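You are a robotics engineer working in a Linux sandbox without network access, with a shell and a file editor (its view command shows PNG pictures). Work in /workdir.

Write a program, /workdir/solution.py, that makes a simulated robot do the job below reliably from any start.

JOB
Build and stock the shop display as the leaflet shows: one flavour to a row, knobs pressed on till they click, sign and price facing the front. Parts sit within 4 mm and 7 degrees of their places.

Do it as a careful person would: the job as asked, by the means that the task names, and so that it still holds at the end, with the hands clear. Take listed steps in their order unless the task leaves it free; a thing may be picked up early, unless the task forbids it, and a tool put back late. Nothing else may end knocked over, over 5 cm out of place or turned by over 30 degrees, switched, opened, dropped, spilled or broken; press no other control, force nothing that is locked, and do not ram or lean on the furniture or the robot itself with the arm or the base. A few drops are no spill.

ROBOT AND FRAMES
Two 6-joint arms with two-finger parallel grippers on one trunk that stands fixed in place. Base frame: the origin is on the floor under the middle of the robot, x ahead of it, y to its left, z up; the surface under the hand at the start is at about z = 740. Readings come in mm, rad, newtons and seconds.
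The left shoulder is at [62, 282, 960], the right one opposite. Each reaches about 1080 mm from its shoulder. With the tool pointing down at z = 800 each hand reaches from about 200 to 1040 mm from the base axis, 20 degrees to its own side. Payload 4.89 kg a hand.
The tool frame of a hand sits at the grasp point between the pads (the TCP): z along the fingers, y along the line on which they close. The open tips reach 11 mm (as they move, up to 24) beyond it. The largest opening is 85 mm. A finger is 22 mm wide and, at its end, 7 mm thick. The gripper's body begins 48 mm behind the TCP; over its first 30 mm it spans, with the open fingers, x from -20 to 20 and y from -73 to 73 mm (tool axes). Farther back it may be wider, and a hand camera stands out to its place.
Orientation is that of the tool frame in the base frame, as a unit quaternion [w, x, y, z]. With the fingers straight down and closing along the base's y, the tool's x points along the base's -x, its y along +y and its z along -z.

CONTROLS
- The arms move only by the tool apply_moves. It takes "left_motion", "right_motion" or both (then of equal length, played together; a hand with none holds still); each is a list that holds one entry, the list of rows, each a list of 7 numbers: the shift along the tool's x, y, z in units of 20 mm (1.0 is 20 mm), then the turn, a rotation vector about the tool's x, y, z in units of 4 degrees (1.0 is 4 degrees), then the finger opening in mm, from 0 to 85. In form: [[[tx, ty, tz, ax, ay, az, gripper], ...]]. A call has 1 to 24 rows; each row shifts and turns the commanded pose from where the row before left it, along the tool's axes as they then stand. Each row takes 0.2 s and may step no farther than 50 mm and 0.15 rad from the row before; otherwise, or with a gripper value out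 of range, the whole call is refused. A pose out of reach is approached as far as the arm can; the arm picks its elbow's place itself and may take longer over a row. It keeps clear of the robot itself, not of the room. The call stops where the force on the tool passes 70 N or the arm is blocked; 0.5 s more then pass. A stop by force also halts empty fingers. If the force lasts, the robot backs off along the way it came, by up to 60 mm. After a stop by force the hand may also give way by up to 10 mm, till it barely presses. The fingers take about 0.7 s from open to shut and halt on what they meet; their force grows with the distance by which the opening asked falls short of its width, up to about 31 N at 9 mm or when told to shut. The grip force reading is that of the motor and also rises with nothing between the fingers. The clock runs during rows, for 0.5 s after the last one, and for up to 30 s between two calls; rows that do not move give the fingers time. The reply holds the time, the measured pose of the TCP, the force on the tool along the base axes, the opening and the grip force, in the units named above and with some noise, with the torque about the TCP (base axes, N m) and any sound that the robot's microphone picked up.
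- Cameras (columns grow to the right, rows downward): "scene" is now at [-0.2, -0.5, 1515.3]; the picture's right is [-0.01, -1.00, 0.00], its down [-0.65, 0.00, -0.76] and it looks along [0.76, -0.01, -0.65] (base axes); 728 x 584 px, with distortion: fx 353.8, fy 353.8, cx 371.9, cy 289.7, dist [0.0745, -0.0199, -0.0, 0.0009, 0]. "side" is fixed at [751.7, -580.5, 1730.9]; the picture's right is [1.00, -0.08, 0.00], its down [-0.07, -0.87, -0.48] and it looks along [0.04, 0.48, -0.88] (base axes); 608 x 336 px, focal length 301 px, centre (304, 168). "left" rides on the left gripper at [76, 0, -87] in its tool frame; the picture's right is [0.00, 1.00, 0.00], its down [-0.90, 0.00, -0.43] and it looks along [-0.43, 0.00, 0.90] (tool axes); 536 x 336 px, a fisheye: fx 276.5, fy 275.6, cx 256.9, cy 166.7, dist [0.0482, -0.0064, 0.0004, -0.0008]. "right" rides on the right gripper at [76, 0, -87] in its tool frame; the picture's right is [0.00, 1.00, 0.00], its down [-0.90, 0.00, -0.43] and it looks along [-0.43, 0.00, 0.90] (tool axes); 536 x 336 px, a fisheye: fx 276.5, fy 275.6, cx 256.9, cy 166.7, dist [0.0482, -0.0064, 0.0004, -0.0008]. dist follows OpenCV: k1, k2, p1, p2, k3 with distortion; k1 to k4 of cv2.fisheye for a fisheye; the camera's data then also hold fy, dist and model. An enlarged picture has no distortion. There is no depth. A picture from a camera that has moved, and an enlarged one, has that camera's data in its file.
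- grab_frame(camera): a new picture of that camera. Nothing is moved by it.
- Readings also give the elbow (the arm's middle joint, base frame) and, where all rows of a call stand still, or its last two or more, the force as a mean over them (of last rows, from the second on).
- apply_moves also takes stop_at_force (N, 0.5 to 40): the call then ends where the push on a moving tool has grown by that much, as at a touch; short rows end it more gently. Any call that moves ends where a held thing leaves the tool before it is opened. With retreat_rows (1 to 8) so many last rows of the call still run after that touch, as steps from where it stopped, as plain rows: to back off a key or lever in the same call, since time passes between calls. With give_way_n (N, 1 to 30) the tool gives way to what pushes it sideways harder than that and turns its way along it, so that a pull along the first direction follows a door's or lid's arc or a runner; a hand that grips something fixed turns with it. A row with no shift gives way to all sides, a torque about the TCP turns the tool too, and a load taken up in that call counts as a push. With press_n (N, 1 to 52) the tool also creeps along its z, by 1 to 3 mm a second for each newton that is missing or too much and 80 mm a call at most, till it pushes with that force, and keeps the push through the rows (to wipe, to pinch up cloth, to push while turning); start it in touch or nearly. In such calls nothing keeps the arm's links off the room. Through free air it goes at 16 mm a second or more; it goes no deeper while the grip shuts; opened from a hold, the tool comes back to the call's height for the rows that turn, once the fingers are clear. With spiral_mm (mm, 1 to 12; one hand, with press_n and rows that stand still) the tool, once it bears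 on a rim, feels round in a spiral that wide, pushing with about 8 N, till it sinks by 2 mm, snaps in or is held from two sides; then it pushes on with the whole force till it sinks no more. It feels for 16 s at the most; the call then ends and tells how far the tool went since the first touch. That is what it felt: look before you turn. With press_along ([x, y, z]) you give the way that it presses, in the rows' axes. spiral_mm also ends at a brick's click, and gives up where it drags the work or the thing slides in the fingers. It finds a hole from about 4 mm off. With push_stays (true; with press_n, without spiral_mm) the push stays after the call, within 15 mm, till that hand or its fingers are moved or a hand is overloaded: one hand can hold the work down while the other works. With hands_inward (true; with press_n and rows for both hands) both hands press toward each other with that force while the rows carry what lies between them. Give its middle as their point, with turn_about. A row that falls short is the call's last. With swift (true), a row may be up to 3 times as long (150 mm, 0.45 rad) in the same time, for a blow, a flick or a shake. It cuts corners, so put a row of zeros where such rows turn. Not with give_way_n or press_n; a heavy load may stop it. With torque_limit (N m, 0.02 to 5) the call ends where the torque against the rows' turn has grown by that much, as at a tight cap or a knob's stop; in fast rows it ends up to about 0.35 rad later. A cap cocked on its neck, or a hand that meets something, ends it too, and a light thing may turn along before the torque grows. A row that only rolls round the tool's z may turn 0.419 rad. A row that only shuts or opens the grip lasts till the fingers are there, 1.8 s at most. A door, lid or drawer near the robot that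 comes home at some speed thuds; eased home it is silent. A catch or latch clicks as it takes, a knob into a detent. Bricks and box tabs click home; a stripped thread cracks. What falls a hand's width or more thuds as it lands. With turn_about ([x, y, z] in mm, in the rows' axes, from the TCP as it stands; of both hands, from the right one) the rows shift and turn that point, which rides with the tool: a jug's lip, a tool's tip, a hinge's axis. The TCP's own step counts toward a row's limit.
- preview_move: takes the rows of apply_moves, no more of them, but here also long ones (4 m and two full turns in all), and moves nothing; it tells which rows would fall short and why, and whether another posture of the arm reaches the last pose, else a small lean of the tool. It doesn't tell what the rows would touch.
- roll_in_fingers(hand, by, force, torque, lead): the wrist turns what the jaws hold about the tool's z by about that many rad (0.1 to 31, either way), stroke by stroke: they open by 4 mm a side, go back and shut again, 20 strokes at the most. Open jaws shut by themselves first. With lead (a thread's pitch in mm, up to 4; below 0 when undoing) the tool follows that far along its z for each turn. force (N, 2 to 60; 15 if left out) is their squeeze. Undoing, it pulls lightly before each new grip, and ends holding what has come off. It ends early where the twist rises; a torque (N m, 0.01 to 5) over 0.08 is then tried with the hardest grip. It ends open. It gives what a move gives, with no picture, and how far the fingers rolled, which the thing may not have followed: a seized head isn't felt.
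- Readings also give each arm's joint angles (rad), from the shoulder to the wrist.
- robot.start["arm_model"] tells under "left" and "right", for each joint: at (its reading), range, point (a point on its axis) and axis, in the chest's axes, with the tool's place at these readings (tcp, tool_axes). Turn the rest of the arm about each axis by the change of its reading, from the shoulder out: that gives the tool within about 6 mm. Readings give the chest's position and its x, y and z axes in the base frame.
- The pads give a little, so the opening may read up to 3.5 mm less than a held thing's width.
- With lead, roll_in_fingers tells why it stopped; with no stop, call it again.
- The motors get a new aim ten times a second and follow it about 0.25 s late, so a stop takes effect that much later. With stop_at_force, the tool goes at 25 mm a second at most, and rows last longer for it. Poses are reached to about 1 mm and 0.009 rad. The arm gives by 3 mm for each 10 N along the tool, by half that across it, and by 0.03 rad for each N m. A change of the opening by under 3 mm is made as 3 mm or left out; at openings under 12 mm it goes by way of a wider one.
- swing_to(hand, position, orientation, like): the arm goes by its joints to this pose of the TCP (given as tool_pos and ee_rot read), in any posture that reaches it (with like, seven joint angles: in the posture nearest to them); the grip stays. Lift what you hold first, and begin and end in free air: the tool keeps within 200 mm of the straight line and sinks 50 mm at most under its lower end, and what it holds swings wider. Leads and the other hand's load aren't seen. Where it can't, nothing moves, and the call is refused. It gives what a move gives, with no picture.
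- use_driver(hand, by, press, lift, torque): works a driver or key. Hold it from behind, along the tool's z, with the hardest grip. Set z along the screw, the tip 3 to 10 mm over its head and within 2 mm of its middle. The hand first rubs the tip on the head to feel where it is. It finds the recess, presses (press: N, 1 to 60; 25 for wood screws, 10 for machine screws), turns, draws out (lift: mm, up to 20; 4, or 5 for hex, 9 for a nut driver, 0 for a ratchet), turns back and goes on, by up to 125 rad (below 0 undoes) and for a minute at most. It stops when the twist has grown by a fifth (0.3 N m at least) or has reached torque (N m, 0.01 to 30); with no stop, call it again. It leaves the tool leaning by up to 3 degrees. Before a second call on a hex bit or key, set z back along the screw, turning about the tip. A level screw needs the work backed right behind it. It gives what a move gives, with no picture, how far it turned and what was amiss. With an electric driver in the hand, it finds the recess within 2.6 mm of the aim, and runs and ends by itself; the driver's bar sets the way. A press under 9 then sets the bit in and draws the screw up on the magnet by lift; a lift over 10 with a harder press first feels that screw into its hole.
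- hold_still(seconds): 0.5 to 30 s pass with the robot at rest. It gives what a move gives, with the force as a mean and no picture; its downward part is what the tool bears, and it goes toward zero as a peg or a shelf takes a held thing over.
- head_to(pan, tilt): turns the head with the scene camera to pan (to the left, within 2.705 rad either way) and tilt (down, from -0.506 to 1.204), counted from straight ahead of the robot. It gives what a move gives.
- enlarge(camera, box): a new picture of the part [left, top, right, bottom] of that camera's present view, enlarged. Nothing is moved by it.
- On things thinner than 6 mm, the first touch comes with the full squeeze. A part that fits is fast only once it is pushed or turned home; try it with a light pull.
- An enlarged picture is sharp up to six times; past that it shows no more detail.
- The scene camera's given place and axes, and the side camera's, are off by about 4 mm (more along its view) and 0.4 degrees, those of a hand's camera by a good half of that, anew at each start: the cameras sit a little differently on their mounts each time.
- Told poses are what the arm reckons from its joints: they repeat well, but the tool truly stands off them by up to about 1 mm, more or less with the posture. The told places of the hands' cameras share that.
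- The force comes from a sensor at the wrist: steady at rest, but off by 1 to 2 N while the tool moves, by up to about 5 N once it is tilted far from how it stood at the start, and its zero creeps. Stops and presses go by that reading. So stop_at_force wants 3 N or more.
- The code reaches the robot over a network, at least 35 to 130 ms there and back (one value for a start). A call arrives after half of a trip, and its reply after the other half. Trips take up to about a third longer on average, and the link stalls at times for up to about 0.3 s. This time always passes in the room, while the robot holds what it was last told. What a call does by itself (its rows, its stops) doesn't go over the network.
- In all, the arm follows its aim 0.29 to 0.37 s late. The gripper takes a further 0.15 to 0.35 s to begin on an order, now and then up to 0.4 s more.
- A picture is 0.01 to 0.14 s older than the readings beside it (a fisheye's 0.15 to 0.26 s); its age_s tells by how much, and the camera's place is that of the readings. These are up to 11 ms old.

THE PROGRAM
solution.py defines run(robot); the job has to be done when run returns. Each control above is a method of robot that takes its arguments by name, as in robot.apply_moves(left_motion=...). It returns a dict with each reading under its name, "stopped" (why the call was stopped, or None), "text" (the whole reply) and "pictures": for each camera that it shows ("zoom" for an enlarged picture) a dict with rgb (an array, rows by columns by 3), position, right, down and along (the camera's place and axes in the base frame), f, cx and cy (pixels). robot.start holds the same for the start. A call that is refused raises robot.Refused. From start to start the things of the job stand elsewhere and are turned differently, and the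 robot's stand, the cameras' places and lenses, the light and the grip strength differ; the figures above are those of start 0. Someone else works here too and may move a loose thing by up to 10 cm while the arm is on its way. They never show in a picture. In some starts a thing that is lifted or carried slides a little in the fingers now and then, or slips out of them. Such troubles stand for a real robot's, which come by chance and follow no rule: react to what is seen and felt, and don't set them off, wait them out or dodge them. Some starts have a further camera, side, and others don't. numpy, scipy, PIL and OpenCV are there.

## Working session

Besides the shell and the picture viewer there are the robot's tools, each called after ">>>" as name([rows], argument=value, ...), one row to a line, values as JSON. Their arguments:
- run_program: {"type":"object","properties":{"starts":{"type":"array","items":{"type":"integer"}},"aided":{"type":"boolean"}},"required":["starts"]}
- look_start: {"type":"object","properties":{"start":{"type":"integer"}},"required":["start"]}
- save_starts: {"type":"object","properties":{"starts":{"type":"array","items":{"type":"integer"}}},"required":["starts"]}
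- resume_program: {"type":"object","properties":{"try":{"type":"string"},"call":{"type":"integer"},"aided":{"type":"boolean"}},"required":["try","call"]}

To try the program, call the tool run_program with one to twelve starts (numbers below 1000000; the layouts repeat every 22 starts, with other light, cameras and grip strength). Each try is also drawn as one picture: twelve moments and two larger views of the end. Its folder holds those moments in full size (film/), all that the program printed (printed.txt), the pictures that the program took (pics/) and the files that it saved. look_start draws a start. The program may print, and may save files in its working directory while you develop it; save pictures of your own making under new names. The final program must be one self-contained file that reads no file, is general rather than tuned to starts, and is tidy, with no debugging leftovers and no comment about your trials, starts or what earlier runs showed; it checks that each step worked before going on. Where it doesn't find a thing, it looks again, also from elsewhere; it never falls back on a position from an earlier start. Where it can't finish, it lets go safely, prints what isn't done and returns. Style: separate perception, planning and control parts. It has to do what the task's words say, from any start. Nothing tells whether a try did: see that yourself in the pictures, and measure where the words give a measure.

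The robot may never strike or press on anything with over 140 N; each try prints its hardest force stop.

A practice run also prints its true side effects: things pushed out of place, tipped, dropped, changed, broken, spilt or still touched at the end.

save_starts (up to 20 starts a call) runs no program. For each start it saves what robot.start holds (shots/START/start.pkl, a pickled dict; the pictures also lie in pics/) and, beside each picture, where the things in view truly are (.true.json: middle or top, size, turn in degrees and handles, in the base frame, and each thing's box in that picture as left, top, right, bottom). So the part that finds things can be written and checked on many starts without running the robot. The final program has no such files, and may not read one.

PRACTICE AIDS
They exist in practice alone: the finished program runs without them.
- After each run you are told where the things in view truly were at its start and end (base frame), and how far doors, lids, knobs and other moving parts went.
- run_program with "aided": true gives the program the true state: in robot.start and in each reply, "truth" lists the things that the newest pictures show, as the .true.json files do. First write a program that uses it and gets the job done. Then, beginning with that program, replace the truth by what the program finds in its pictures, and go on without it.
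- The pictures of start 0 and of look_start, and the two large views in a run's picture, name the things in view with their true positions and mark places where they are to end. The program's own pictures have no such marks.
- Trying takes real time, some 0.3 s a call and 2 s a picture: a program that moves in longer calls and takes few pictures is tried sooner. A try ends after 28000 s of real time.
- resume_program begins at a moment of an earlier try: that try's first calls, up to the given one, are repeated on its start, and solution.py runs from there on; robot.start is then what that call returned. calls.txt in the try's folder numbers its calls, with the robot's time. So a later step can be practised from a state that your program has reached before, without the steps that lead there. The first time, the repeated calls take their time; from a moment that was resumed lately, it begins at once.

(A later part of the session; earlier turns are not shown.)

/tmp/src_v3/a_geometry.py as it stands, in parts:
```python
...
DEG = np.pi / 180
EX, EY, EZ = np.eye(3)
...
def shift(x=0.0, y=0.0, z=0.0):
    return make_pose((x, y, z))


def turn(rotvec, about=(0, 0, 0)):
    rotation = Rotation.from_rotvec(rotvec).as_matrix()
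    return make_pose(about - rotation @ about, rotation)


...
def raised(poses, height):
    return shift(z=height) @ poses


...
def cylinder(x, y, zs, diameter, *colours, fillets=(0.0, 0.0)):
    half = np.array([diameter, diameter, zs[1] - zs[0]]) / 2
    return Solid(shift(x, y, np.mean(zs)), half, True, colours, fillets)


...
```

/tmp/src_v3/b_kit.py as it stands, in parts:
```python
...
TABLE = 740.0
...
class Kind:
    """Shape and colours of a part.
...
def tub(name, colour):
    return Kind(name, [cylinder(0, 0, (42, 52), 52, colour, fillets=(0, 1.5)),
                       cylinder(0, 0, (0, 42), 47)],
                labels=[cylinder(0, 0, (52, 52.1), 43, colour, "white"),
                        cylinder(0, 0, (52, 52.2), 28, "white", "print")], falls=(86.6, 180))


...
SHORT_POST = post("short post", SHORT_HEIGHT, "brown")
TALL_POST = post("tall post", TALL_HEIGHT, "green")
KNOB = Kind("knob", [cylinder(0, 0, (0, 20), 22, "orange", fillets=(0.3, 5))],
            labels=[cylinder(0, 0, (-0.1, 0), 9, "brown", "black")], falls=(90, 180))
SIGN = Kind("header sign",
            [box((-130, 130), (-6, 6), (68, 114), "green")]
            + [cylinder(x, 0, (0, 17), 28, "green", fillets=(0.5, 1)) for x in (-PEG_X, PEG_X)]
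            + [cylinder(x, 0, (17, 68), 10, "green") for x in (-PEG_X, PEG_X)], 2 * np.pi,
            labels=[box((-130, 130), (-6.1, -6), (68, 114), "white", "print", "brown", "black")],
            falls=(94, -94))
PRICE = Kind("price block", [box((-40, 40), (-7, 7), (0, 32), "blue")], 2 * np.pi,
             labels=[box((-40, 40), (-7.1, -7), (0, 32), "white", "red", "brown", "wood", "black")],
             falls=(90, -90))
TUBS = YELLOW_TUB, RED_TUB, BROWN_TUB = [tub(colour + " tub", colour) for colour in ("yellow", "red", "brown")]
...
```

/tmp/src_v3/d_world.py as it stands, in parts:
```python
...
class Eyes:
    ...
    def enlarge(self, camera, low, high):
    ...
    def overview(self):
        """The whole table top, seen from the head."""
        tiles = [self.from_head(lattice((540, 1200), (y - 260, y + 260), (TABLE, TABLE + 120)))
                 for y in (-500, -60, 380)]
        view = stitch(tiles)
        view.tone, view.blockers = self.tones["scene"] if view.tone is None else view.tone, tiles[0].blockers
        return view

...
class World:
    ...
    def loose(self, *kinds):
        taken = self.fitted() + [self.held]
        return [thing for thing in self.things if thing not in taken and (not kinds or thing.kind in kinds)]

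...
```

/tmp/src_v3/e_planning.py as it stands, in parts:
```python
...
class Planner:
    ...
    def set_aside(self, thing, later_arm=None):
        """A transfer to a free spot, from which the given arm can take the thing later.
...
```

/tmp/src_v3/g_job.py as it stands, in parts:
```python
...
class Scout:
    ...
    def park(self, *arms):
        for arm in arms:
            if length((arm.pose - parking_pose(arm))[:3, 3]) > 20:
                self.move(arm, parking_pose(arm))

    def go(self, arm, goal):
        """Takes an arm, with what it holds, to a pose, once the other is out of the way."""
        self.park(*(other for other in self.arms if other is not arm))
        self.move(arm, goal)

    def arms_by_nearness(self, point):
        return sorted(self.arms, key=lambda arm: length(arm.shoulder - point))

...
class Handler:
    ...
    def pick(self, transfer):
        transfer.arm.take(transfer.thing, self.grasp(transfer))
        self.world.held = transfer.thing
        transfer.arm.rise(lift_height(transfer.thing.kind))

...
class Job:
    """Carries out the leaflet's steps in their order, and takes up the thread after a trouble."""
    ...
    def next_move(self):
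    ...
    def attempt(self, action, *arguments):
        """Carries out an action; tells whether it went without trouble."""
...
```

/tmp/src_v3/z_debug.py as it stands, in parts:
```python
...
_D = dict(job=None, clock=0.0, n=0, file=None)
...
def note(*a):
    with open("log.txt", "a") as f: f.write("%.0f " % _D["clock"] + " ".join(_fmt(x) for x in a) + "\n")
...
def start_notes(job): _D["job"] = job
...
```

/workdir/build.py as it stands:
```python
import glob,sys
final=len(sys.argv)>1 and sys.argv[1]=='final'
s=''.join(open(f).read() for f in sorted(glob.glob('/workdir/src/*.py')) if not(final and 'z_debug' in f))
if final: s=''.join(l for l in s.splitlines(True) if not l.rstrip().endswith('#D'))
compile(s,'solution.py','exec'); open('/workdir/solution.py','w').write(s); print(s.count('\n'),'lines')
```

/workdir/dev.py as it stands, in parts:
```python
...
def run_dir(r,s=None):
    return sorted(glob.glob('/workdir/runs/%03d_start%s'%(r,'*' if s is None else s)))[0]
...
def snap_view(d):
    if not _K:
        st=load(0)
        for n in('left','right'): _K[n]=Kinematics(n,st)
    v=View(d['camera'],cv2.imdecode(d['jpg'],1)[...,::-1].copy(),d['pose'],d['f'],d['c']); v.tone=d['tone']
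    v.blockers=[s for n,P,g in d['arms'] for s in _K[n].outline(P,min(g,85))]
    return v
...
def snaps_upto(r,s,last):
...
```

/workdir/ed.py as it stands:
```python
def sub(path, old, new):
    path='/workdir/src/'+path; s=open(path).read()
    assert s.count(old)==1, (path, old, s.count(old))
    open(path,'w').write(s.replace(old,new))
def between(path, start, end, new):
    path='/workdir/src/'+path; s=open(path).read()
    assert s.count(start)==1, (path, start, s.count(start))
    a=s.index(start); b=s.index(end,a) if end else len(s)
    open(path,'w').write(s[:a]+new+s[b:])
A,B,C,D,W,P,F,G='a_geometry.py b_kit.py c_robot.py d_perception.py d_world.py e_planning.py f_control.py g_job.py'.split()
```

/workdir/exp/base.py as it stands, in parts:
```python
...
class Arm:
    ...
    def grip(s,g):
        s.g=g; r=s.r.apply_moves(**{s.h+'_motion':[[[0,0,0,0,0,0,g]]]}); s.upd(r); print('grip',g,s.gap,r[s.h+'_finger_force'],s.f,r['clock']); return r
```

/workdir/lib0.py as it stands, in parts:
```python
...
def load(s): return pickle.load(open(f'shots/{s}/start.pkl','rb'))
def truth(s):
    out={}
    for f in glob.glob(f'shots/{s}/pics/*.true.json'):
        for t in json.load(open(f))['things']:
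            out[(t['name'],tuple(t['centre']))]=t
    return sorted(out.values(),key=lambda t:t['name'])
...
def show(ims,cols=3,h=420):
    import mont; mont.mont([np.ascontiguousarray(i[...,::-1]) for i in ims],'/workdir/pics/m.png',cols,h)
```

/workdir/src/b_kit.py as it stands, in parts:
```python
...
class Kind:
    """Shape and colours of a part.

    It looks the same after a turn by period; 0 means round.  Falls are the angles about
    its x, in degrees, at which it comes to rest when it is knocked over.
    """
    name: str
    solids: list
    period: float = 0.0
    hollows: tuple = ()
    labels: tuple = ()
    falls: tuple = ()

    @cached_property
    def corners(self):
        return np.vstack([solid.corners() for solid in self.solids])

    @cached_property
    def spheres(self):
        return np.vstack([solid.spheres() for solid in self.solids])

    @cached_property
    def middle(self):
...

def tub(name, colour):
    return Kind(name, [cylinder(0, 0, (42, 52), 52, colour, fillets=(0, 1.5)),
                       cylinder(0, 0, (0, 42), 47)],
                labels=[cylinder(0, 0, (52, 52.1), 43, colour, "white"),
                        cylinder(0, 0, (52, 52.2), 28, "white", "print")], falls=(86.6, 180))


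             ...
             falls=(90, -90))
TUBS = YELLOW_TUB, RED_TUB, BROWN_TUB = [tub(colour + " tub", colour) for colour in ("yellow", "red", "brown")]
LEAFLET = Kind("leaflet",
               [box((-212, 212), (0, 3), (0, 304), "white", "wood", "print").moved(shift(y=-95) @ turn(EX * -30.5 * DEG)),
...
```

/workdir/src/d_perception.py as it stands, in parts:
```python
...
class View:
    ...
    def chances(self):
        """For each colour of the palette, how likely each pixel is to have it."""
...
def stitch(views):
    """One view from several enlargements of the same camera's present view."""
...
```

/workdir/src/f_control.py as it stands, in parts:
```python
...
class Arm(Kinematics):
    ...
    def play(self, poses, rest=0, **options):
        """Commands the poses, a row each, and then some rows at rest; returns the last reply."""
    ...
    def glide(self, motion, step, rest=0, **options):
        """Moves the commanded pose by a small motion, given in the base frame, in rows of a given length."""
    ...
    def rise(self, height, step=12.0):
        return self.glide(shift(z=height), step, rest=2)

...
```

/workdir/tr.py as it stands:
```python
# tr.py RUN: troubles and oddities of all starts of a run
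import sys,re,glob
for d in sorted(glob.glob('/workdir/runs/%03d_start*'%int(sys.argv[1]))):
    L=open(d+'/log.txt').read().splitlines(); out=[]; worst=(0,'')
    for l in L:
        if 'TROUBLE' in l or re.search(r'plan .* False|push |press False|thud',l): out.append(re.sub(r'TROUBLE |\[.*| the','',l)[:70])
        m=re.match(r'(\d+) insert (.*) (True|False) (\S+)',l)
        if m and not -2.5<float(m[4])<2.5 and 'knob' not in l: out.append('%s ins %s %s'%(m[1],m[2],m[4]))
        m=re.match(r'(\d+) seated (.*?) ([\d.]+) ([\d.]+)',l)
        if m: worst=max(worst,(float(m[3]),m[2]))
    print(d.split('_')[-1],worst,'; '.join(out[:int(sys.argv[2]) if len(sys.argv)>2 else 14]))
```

View /workdir/pics/m.png

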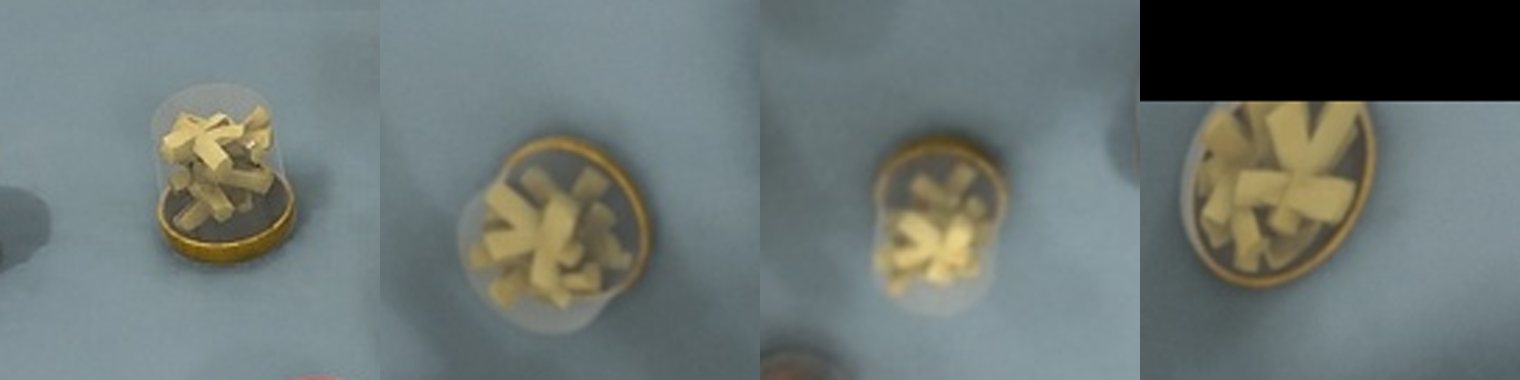

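```bash
cd /workdir && cat mkexp.py && cat >> src/z_debug.py <<'E'
class Faulty:
    """Practice only: lets go of a carried part in mid-air, as a slip would."""
    def __init__(self, robot, chances):
        self.robot, self.chances, self.force = robot, dict(chances), False
        self.rng = np.random.default_rng(int(abs(sum(robot.start["left_tool_pos"]) * 1000)) + int(robot.start["pictures"]["scene"]["rgb"].sum() % 100000))
    def __getattr__(self, name): return getattr(self.robot, name)
    def apply_moves(self, **kw):
        job = _D["job"]; key = next(k for k in kw if k.endswith("_motion")); rows = kw[key][0]
        arm = next(a for a in job.arms if key.startswith(a.name))
        moving = sum(any(abs(v) > 1e-6 for v in r[:6]) for r in rows)
        if arm.load and len(kw) == 1 and moving >= 6 and rows[0][6] == 0:
            name = arm.load.kind.name; chance = self.chances.get(name, self.chances.get(name.split()[-1], 0))
            if self.force or self.rng.random() < chance:
                for k in (name, name.split()[-1]):
                    if k in self.chances: self.chances[k] *= 0.5
                k = max(moving - 4, 2) if self.force else int(self.rng.integers(2, moving))
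                rows = [r[:6] + [0.0 if i < k else min(arm.load_width + 14, 85)] for i, r in enumerate(rows[:k + 3])]
                self.robot.apply_moves(**{key: [rows]})
                reply = dict(self.robot.apply_moves(**{key: [[[0.0] * 7] * 3]}))
                reply["stopped"] = "injected: the held thing left the tool"
                note("INJECTED", name, reply[arm.name + "_tool_pos"])
                return reply
        return self.robot.apply_moves(**kw)
E
cat > exp/drops.py <<'E'
def run(robot):
    robot = Faulty(robot, {})
    job = Job(robot); start_notes(job)
    job.next_move()
    world, planner, handler, scout = job.world, job.planner, job.handler, job.scout
    rng = robot.rng
    todo = [world.loose(k)[0] for k in (PRICE, SIGN)] + world.loose(*TUBS, TALL_POST, SHORT_POST, KNOB)
    for thing in todo:
        try:
            if thing not in world.things: continue
            transfer = planner.set_aside(thing)
            if not transfer: continue
            handler.pick(transfer)
            arm = transfer.arm
            goal = raised(transfer.end @ transfer.grip.tool, rng.uniform(80, 160))
            scout.go(arm, shift(-90, 0, 0) @ goal)
            robot.force = True
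            arm.glide(shift(120, 0, 0) @ turn(EY * rng.uniform(-.3, .3), arm.pose[:3, 3]), 18.0)
        except Trouble as t:
            note("TROUBLE", t)
        robot.force = False
        for arm in job.arms:
            if arm.load:
                arm.load = None; world.held = None; arm.play([], rest=8); thing.pose = transfer.end; arm.rise(20)
    scout.park(*job.arms)
    T = []
    def keep():
        T.append((_D["n"], robot.enlarge(camera="scene", box=[100, 150, 640, 500]).get("truth")))
    scout.eyes.overview(); keep()
    middle = world.table.mean(0)
    for (x, yaw), y in itertools.product(((100, 0), (-170, 0), (-20, 60), (-60, -70)), (-380, -130, 130, 380)):
        target = np.r_[middle + (x, y), TABLE]
        job.attempt(scout.look_at, scout.arms_by_nearness(target)[0], target, 300, yaw * DEG)
    scout.park(*job.arms)
    scout.eyes.overview(); keep()
    _pickle.dump(T, open("truth.pkl", "wb"))
E
python3 mkexp.py exp/drops.py
```

```text
# mkexp.py FILE : solution.py = src + FILE (which defines run)
import sys,subprocess
subprocess.run(['python3','build.py'],stdout=subprocess.DEVNULL)
open('solution.py','a').write('\n\n'+open(sys.argv[1]).read())
```

>>> run_program(starts=[2,5,7], aided=true)

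```text
start 2: the program ran to its end; ended at 605 s after 285 calls; force stops 0; side effects: show price on the floor; show cracker2 on the floor; picture: runs/019_start2/film.png
truly, at the start (base frame, mm): display base middle [840.0, -150.0, 756.0], turned -90.0 degrees; short post middle [832.0, -339.0, 764.0], turned -147.0 degrees; short post middle [1085.0, -369.0, 764.0], turned -118.0 degrees; display shelf middle [679.0, -480.0, 746.0], turned -91.0 degrees; tall post middle [882.0, -396.0, 781.0], turned -79.0 degrees; tall post middle [600.0, -411.0, 781.0], turned 80.0 degrees; display shelf middle [817.0, -586.0, 746.0], turned -113.0 degrees; header sign middle [950.0, -461.0, 797.0], turned -84.0 degrees; price block middle [678.0, -134.0, 756.0], turned -85.0 degrees; spiral cracker tub middle [933.0, 58.0, 766.0], turned -47.0 degrees; spiral cracker tub middle [940.0, 150.0, 766.0], turned -56.0 degrees; spiral cracker tub middle [668.0, -34.0, 766.0], turned 158.0 degrees; macaroni tub middle [794.0, 239.0, 766.0], turned 89.0 degrees; macaroni tub middle [701.0, 357.0, 766.0], turned 77.0 degrees; macaroni tub middle [901.0, 284.0, 766.0], turned 45.0 degrees; cheese stick tub middle [672.0, 78.0, 766.0], turned 164.0 degrees
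truly, at the end (base frame, mm): display base middle [840.0, -150.0, 756.0], turned -90.0 degrees; short post middle [805.0, -380.0, 752.0], turned -59.0 degrees; short post middle [676.0, -480.0, 755.0], turned -162.0 degrees; display shelf middle [679.0, -480.0, 746.0], turned -91.0 degrees; tall post middle [933.0, -413.0, 752.0], turned 77.0 degrees; tall post middle [838.0, -402.0, 752.0], turned 92.0 degrees; display shelf middle [817.0, -586.0, 746.0], turned -113.0 degrees; header sign middle [856.0, -457.0, 797.0], turned 2.0 degrees; price block middle [176.0, -288.0, 7.0], turned 101.0 degrees; spiral cracker tub middle [866.0, 236.0, 765.0], turned -52.0 degrees; spiral cracker tub middle [716.0, 278.0, 765.0], turned -7.0 degrees; spiral cracker tub middle [978.0, -86.0, 26.0], turned 11.0 degrees; macaroni tub middle [636.0, 163.0, 765.0], turned 158.0 degrees; macaroni tub middle [676.0, 312.0, 766.0], turned 66.0 degrees; macaroni tub middle [902.0, 285.0, 766.0], turned 45.0 degrees; cheese stick tub middle [752.0, 139.0, 766.0], turned -175.0 degrees

start 5: the program ran to its end; ended at 629 s after 296 calls; force stops 0; side effects: show knob1 on the floor; show cracker1 on the floor; picture: runs/019_start5/film.png
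truly, at the start (base frame, mm): display base middle [877.0, -135.0, 756.0], turned -94.0 degrees; short post middle [626.0, -331.0, 764.0], turned -163.0 degrees; short post middle [871.0, -377.0, 764.0], turned -157.0 degrees; display shelf middle [687.0, -489.0, 746.0], turned -90.0 degrees; tall post middle [870.0, -451.0, 781.0], turned -164.0 degrees; tall post middle [785.0, -695.0, 781.0], turned 10.0 degrees; display shelf middle [771.0, -461.0, 746.0], turned -91.0 degrees; header sign middle [1037.0, -457.0, 797.0], turned -85.0 degrees; price block middle [659.0, -158.0, 756.0], turned -168.0 degrees; spiral cracker tub middle [973.0, 117.0, 766.0], turned 38.0 degrees; spiral cracker tub middle [657.0, 366.0, 766.0], turned -127.0 degrees; spiral cracker tub middle [819.0, 65.0, 766.0], turned -127.0 degrees; macaroni tub middle [855.0, 217.0, 766.0], turned 75.0 degrees; macaroni tub middle [683.0, 133.0, 766.0], turned -58.0 degrees; macaroni tub middle [664.0, 257.0, 766.0], turned 134.0 degrees; cheese stick tub middle [708.0, 19.0, 766.0], turned -88.0 degrees
truly, at the end (base frame, mm): display base middle [877.0, -135.0, 756.0], turned -94.0 degrees; short post middle [674.0, -136.0, 764.0], turned -155.0 degrees; short post middle [806.0, -397.0, 755.0], turned 109.0 degrees; display shelf middle [687.0, -489.0, 746.0], turned -90.0 degrees; tall post middle [775.0, -455.0, 761.0], turned 63.0 degrees; tall post middle [886.0, -584.0, 752.0], turned -163.0 degrees; display shelf middle [771.0, -460.0, 746.0], turned -91.0 degrees; header sign middle [907.0, -456.0, 797.0], turned -89.0 degrees; price block middle [780.0, -129.0, 768.0], turned -94.0 degrees; spiral cracker tub middle [833.0, 322.0, 766.0], turned 71.0 degrees; spiral cracker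 tub middle [613.0, 1040.0, 26.0], turned -71.0 degrees; spiral cracker tub middle [781.0, 75.0, 766.0], turned -119.0 degrees; macaroni tub middle [825.0, 222.0, 766.0], turned 78.0 degrees; macaroni tub middle [828.0, 124.0, 765.0], turned -50.0 degrees; macaroni tub middle [729.0, 193.0, 766.0], turned 132.0 degrees; cheese stick tub middle [678.0, 31.0, 766.0], turned -75.0 degrees

start 7: the program ran to its end; ended at 628 s after 290 calls; force stops 0; side effects: show macaroni1 on the floor; picture: runs/019_start7/film.png
truly, at the start (base frame, mm): display base middle [840.0, -150.0, 756.0], turned -90.0 degrees; short post middle [886.0, -572.0, 764.0], turned -87.0 degrees; short post middle [804.0, -374.0, 764.0], turned 63.0 degrees; display shelf middle [658.0, -495.0, 746.0], turned -85.0 degrees; tall post middle [1021.0, -359.0, 781.0], turned -50.0 degrees; tall post middle [1107.0, -414.0, 781.0], turned -19.0 degrees; display shelf middle [807.0, -565.0, 746.0], turned -92.0 degrees; header sign middle [948.0, -485.0, 797.0], turned -94.0 degrees; price block middle [671.0, -125.0, 756.0], turned 120.0 degrees; spiral cracker tub middle [855.0, 139.0, 766.0], turned -40.0 degrees; spiral cracker tub middle [674.0, -20.0, 766.0], turned -78.0 degrees; spiral cracker tub middle [944.0, 68.0, 766.0], turned -82.0 degrees; macaroni tub middle [894.0, 261.0, 766.0], turned -100.0 degrees; macaroni tub middle [660.0, 125.0, 766.0], turned 25.0 degrees; macaroni tub middle [734.0, 348.0, 766.0], turned 128.0 degrees; cheese stick tub middle [1052.0, 225.0, 766.0], turned 96.0 degrees
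truly, at the end (base frame, mm): display base middle [840.0, -150.0, 756.0], turned -90.0 degrees; short post middle [1048.0, -498.0, 752.0], turned -88.0 degrees; short post middle [804.0, -374.0, 764.0], turned 63.0 degrees; display shelf middle [658.0, -495.0, 746.0], turned -85.0 degrees; tall post middle [859.0, -344.0, 781.0], turned -28.0 degrees; tall post middle [917.0, -522.0, 752.0], turned 62.0 degrees; display shelf middle [807.0, -565.0, 746.0], turned -92.0 degrees; header sign middle [851.0, -413.0, 797.0], turned 0.0 degrees; price block middle [652.0, -133.0, 756.0], turned -89.0 degrees; spiral cracker tub middle [800.0, 210.0, 766.0], turned -4.0 degrees; spiral cracker tub middle [706.0, 55.0, 766.0], turned -33.0 degrees; spiral cracker tub middle [811.0, 285.0, 765.0], turned 28.0 degrees; macaroni tub middle [921.0, 301.0, 765.0], turned -118.0 degrees; macaroni tub middle [554.0, 194.0, 25.0], turned 148.0 degrees; macaroni tub middle [710.0, 349.0, 766.0], turned 121.0 degrees; cheese stick tub middle [765.0, 59.0, 766.0], turned 96.0 degrees
```

```bash
cd /workdir && python3 build.py && cat > exp/t1.py <<'E'
from dev import *
ims=[]
for s in ('2','5','7'):
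    S=snaps_upto(19,s,3000); sc=[n for n in S if S[n]['camera']=='scene'][-3:]
    v=stitch([snap_view(S[n]) for n in sc]); print(s,sc,v.rgb.shape, [n for n in S if n>sc[0]-60 and n<sc[0]])
    ims.append(v.rgb[130:560,:])
    T=pickle.load(open(run_dir(19,s)+'/truth.pkl','rb'))
print(T[-1][1][1], T[-1][1][-2])
show(ims,1,430)
E
python3 exp/t1.py; python3 tr.py 19 3 | cut -c1-300
```

```text
2424 lines
2 [266, 267, 268] (581, 1630, 3) [209, 218, 219, 220, 223, 225, 227, 232, 235, 237, 239, 242, 245, 247, 249, 253, 256, 258, 260, 264]
5 [275, 276, 277] (657, 1664, 3) [216, 218, 227, 228, 229, 232, 234, 236, 241, 244, 246, 248, 251, 254, 256, 258, 262, 265, 267, 269, 273]
7 [270, 271, 272] (658, 1633, 3) [212, 214, 223, 224, 225, 228, 230, 232, 237, 240, 242, 244, 247, 250, 252, 254, 258, 261, 263, 265, 268]
{'name': 'short post', 'centre': [1048.0, -498.0, 752.0], 'size': [24.0, 24.0, 49.0], 'yaw': -88.0, 'tilt': 90, 'foot_top_z': [739.0, 765.0]} {'name': 'macaroni tub', 'centre': [710.0, 349.0, 766.0], 'size': [52.0, 52.0, 52.0], 'yaw': 121.0, 'tilt': 0, 'foot_top_z': [740.0, 792.0]}
start2 (0, '') 76 the price block slipped in fingers; 110 the header sign slipped in fingers; 140 the yellow tub slipped in fingers
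start5 (0, '') 81 the price block slipped in fingers; 111 the header sign slipped in fingers; 143 the yellow tub slipped in fingers
start7 (0, '') 87 the price block slipped in fingers; 119 the header sign slipped in fingers; 150 the yellow tub slipped in fingers
```

View /workdir/pics/m.png

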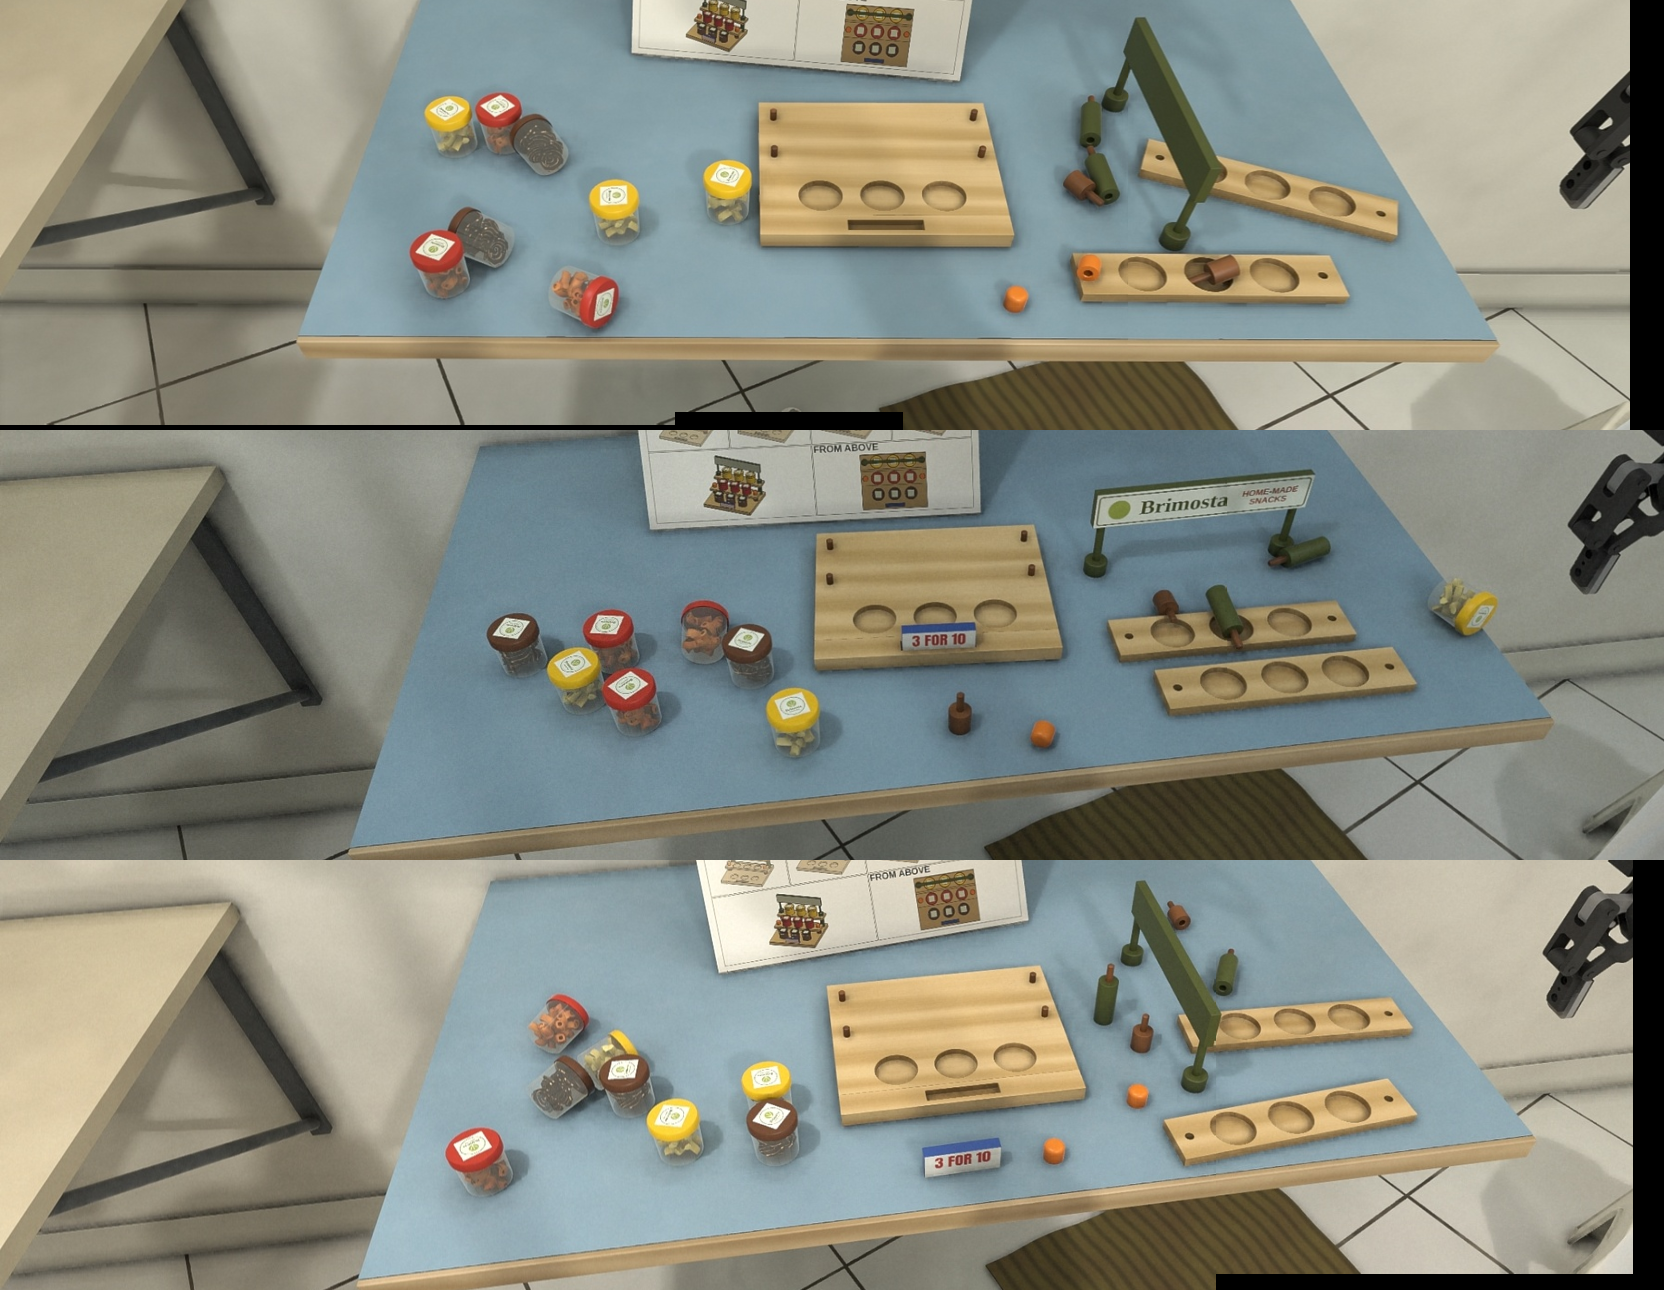

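```bash
cd /workdir && python3 - <<'E'
from ed import *
sub(B,'''    It looks the same after a turn by period; 0 means round.  Falls are the angles about
    its x, in degrees, at which it comes to rest when it is knocked over.
''','''    It looks the same after a turn by period; 0 means round.  Falls are the angles about
    its x, in degrees, at which it comes to rest when it is knocked over.  Contents show
    through a clear wall.
''')
sub(B,'''    falls: tuple = ()

''','''    falls: tuple = ()
    contents: tuple = ()

''')
sub(B,'''def tub(name, colour):
    return Kind(name, [cylinder(0, 0, (42, 52), 52, colour, fillets=(0, 1.5)),
                       cylinder(0, 0, (0, 42), 47)],
                labels=[cylinder(0, 0, (52, 52.1), 43, colour, "white"),
                        cylinder(0, 0, (52, 52.2), 28, "white", "print")], falls=(86.6, 180))
''','''def tub(colour, *snack_colours):
    return Kind(colour + " tub",
                [cylinder(0, 0, (42, 52), 52, colour, fillets=(0, 1.5)), cylinder(0, 0, (0, 42), 47)],
                labels=[cylinder(0, 0, (52, 52.1), 43, colour, "white"),
                        cylinder(0, 0, (52, 52.2), 28, "white", "print")],
                falls=(86.6, 180), contents=[cylinder(0, 0, (3, 42), 38, colour, *snack_colours)])
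''')
sub(B,'''TUBS = YELLOW_TUB, RED_TUB, BROWN_TUB = [tub(colour + " tub", colour) for colour in ("yellow", "red", "brown")]
''','''YELLOW_TUB = tub("yellow", "print", "wood", "white", "green", "black")
RED_TUB = tub("red", "orange", "brown", "wood", "black", "white")
BROWN_TUB = tub("brown", "black", "white")
TUBS = [YELLOW_TUB, RED_TUB, BROWN_TUB]
''')
E
cat > exp/t1.py <<'E'
from dev import *
COL=dict(table=(90,130,160),white=(255,255,255),print=(200,200,120),wood=(220,170,100),yellow=(255,230,0),orange=(255,120,0),red=(220,0,0),brown=(110,55,20),green=(0,130,0),blue=(0,0,255),black=(0,0,0))
def classes(v):
    k=np.argmax([v.chances[c] for c in COL],0); return np.uint8(list(COL.values()))[k]
ims=[]
for s,ns in (('2',(239,242)),('7',(244,247))):
    S=snaps_upto(19,s,3000)
    for n in ns:
        v=snap_view(S[n]); ims+=[v.rgb,classes(v)]
show(ims,4,400)
E
python3 exp/t1.py
```

```text
(no output)
```

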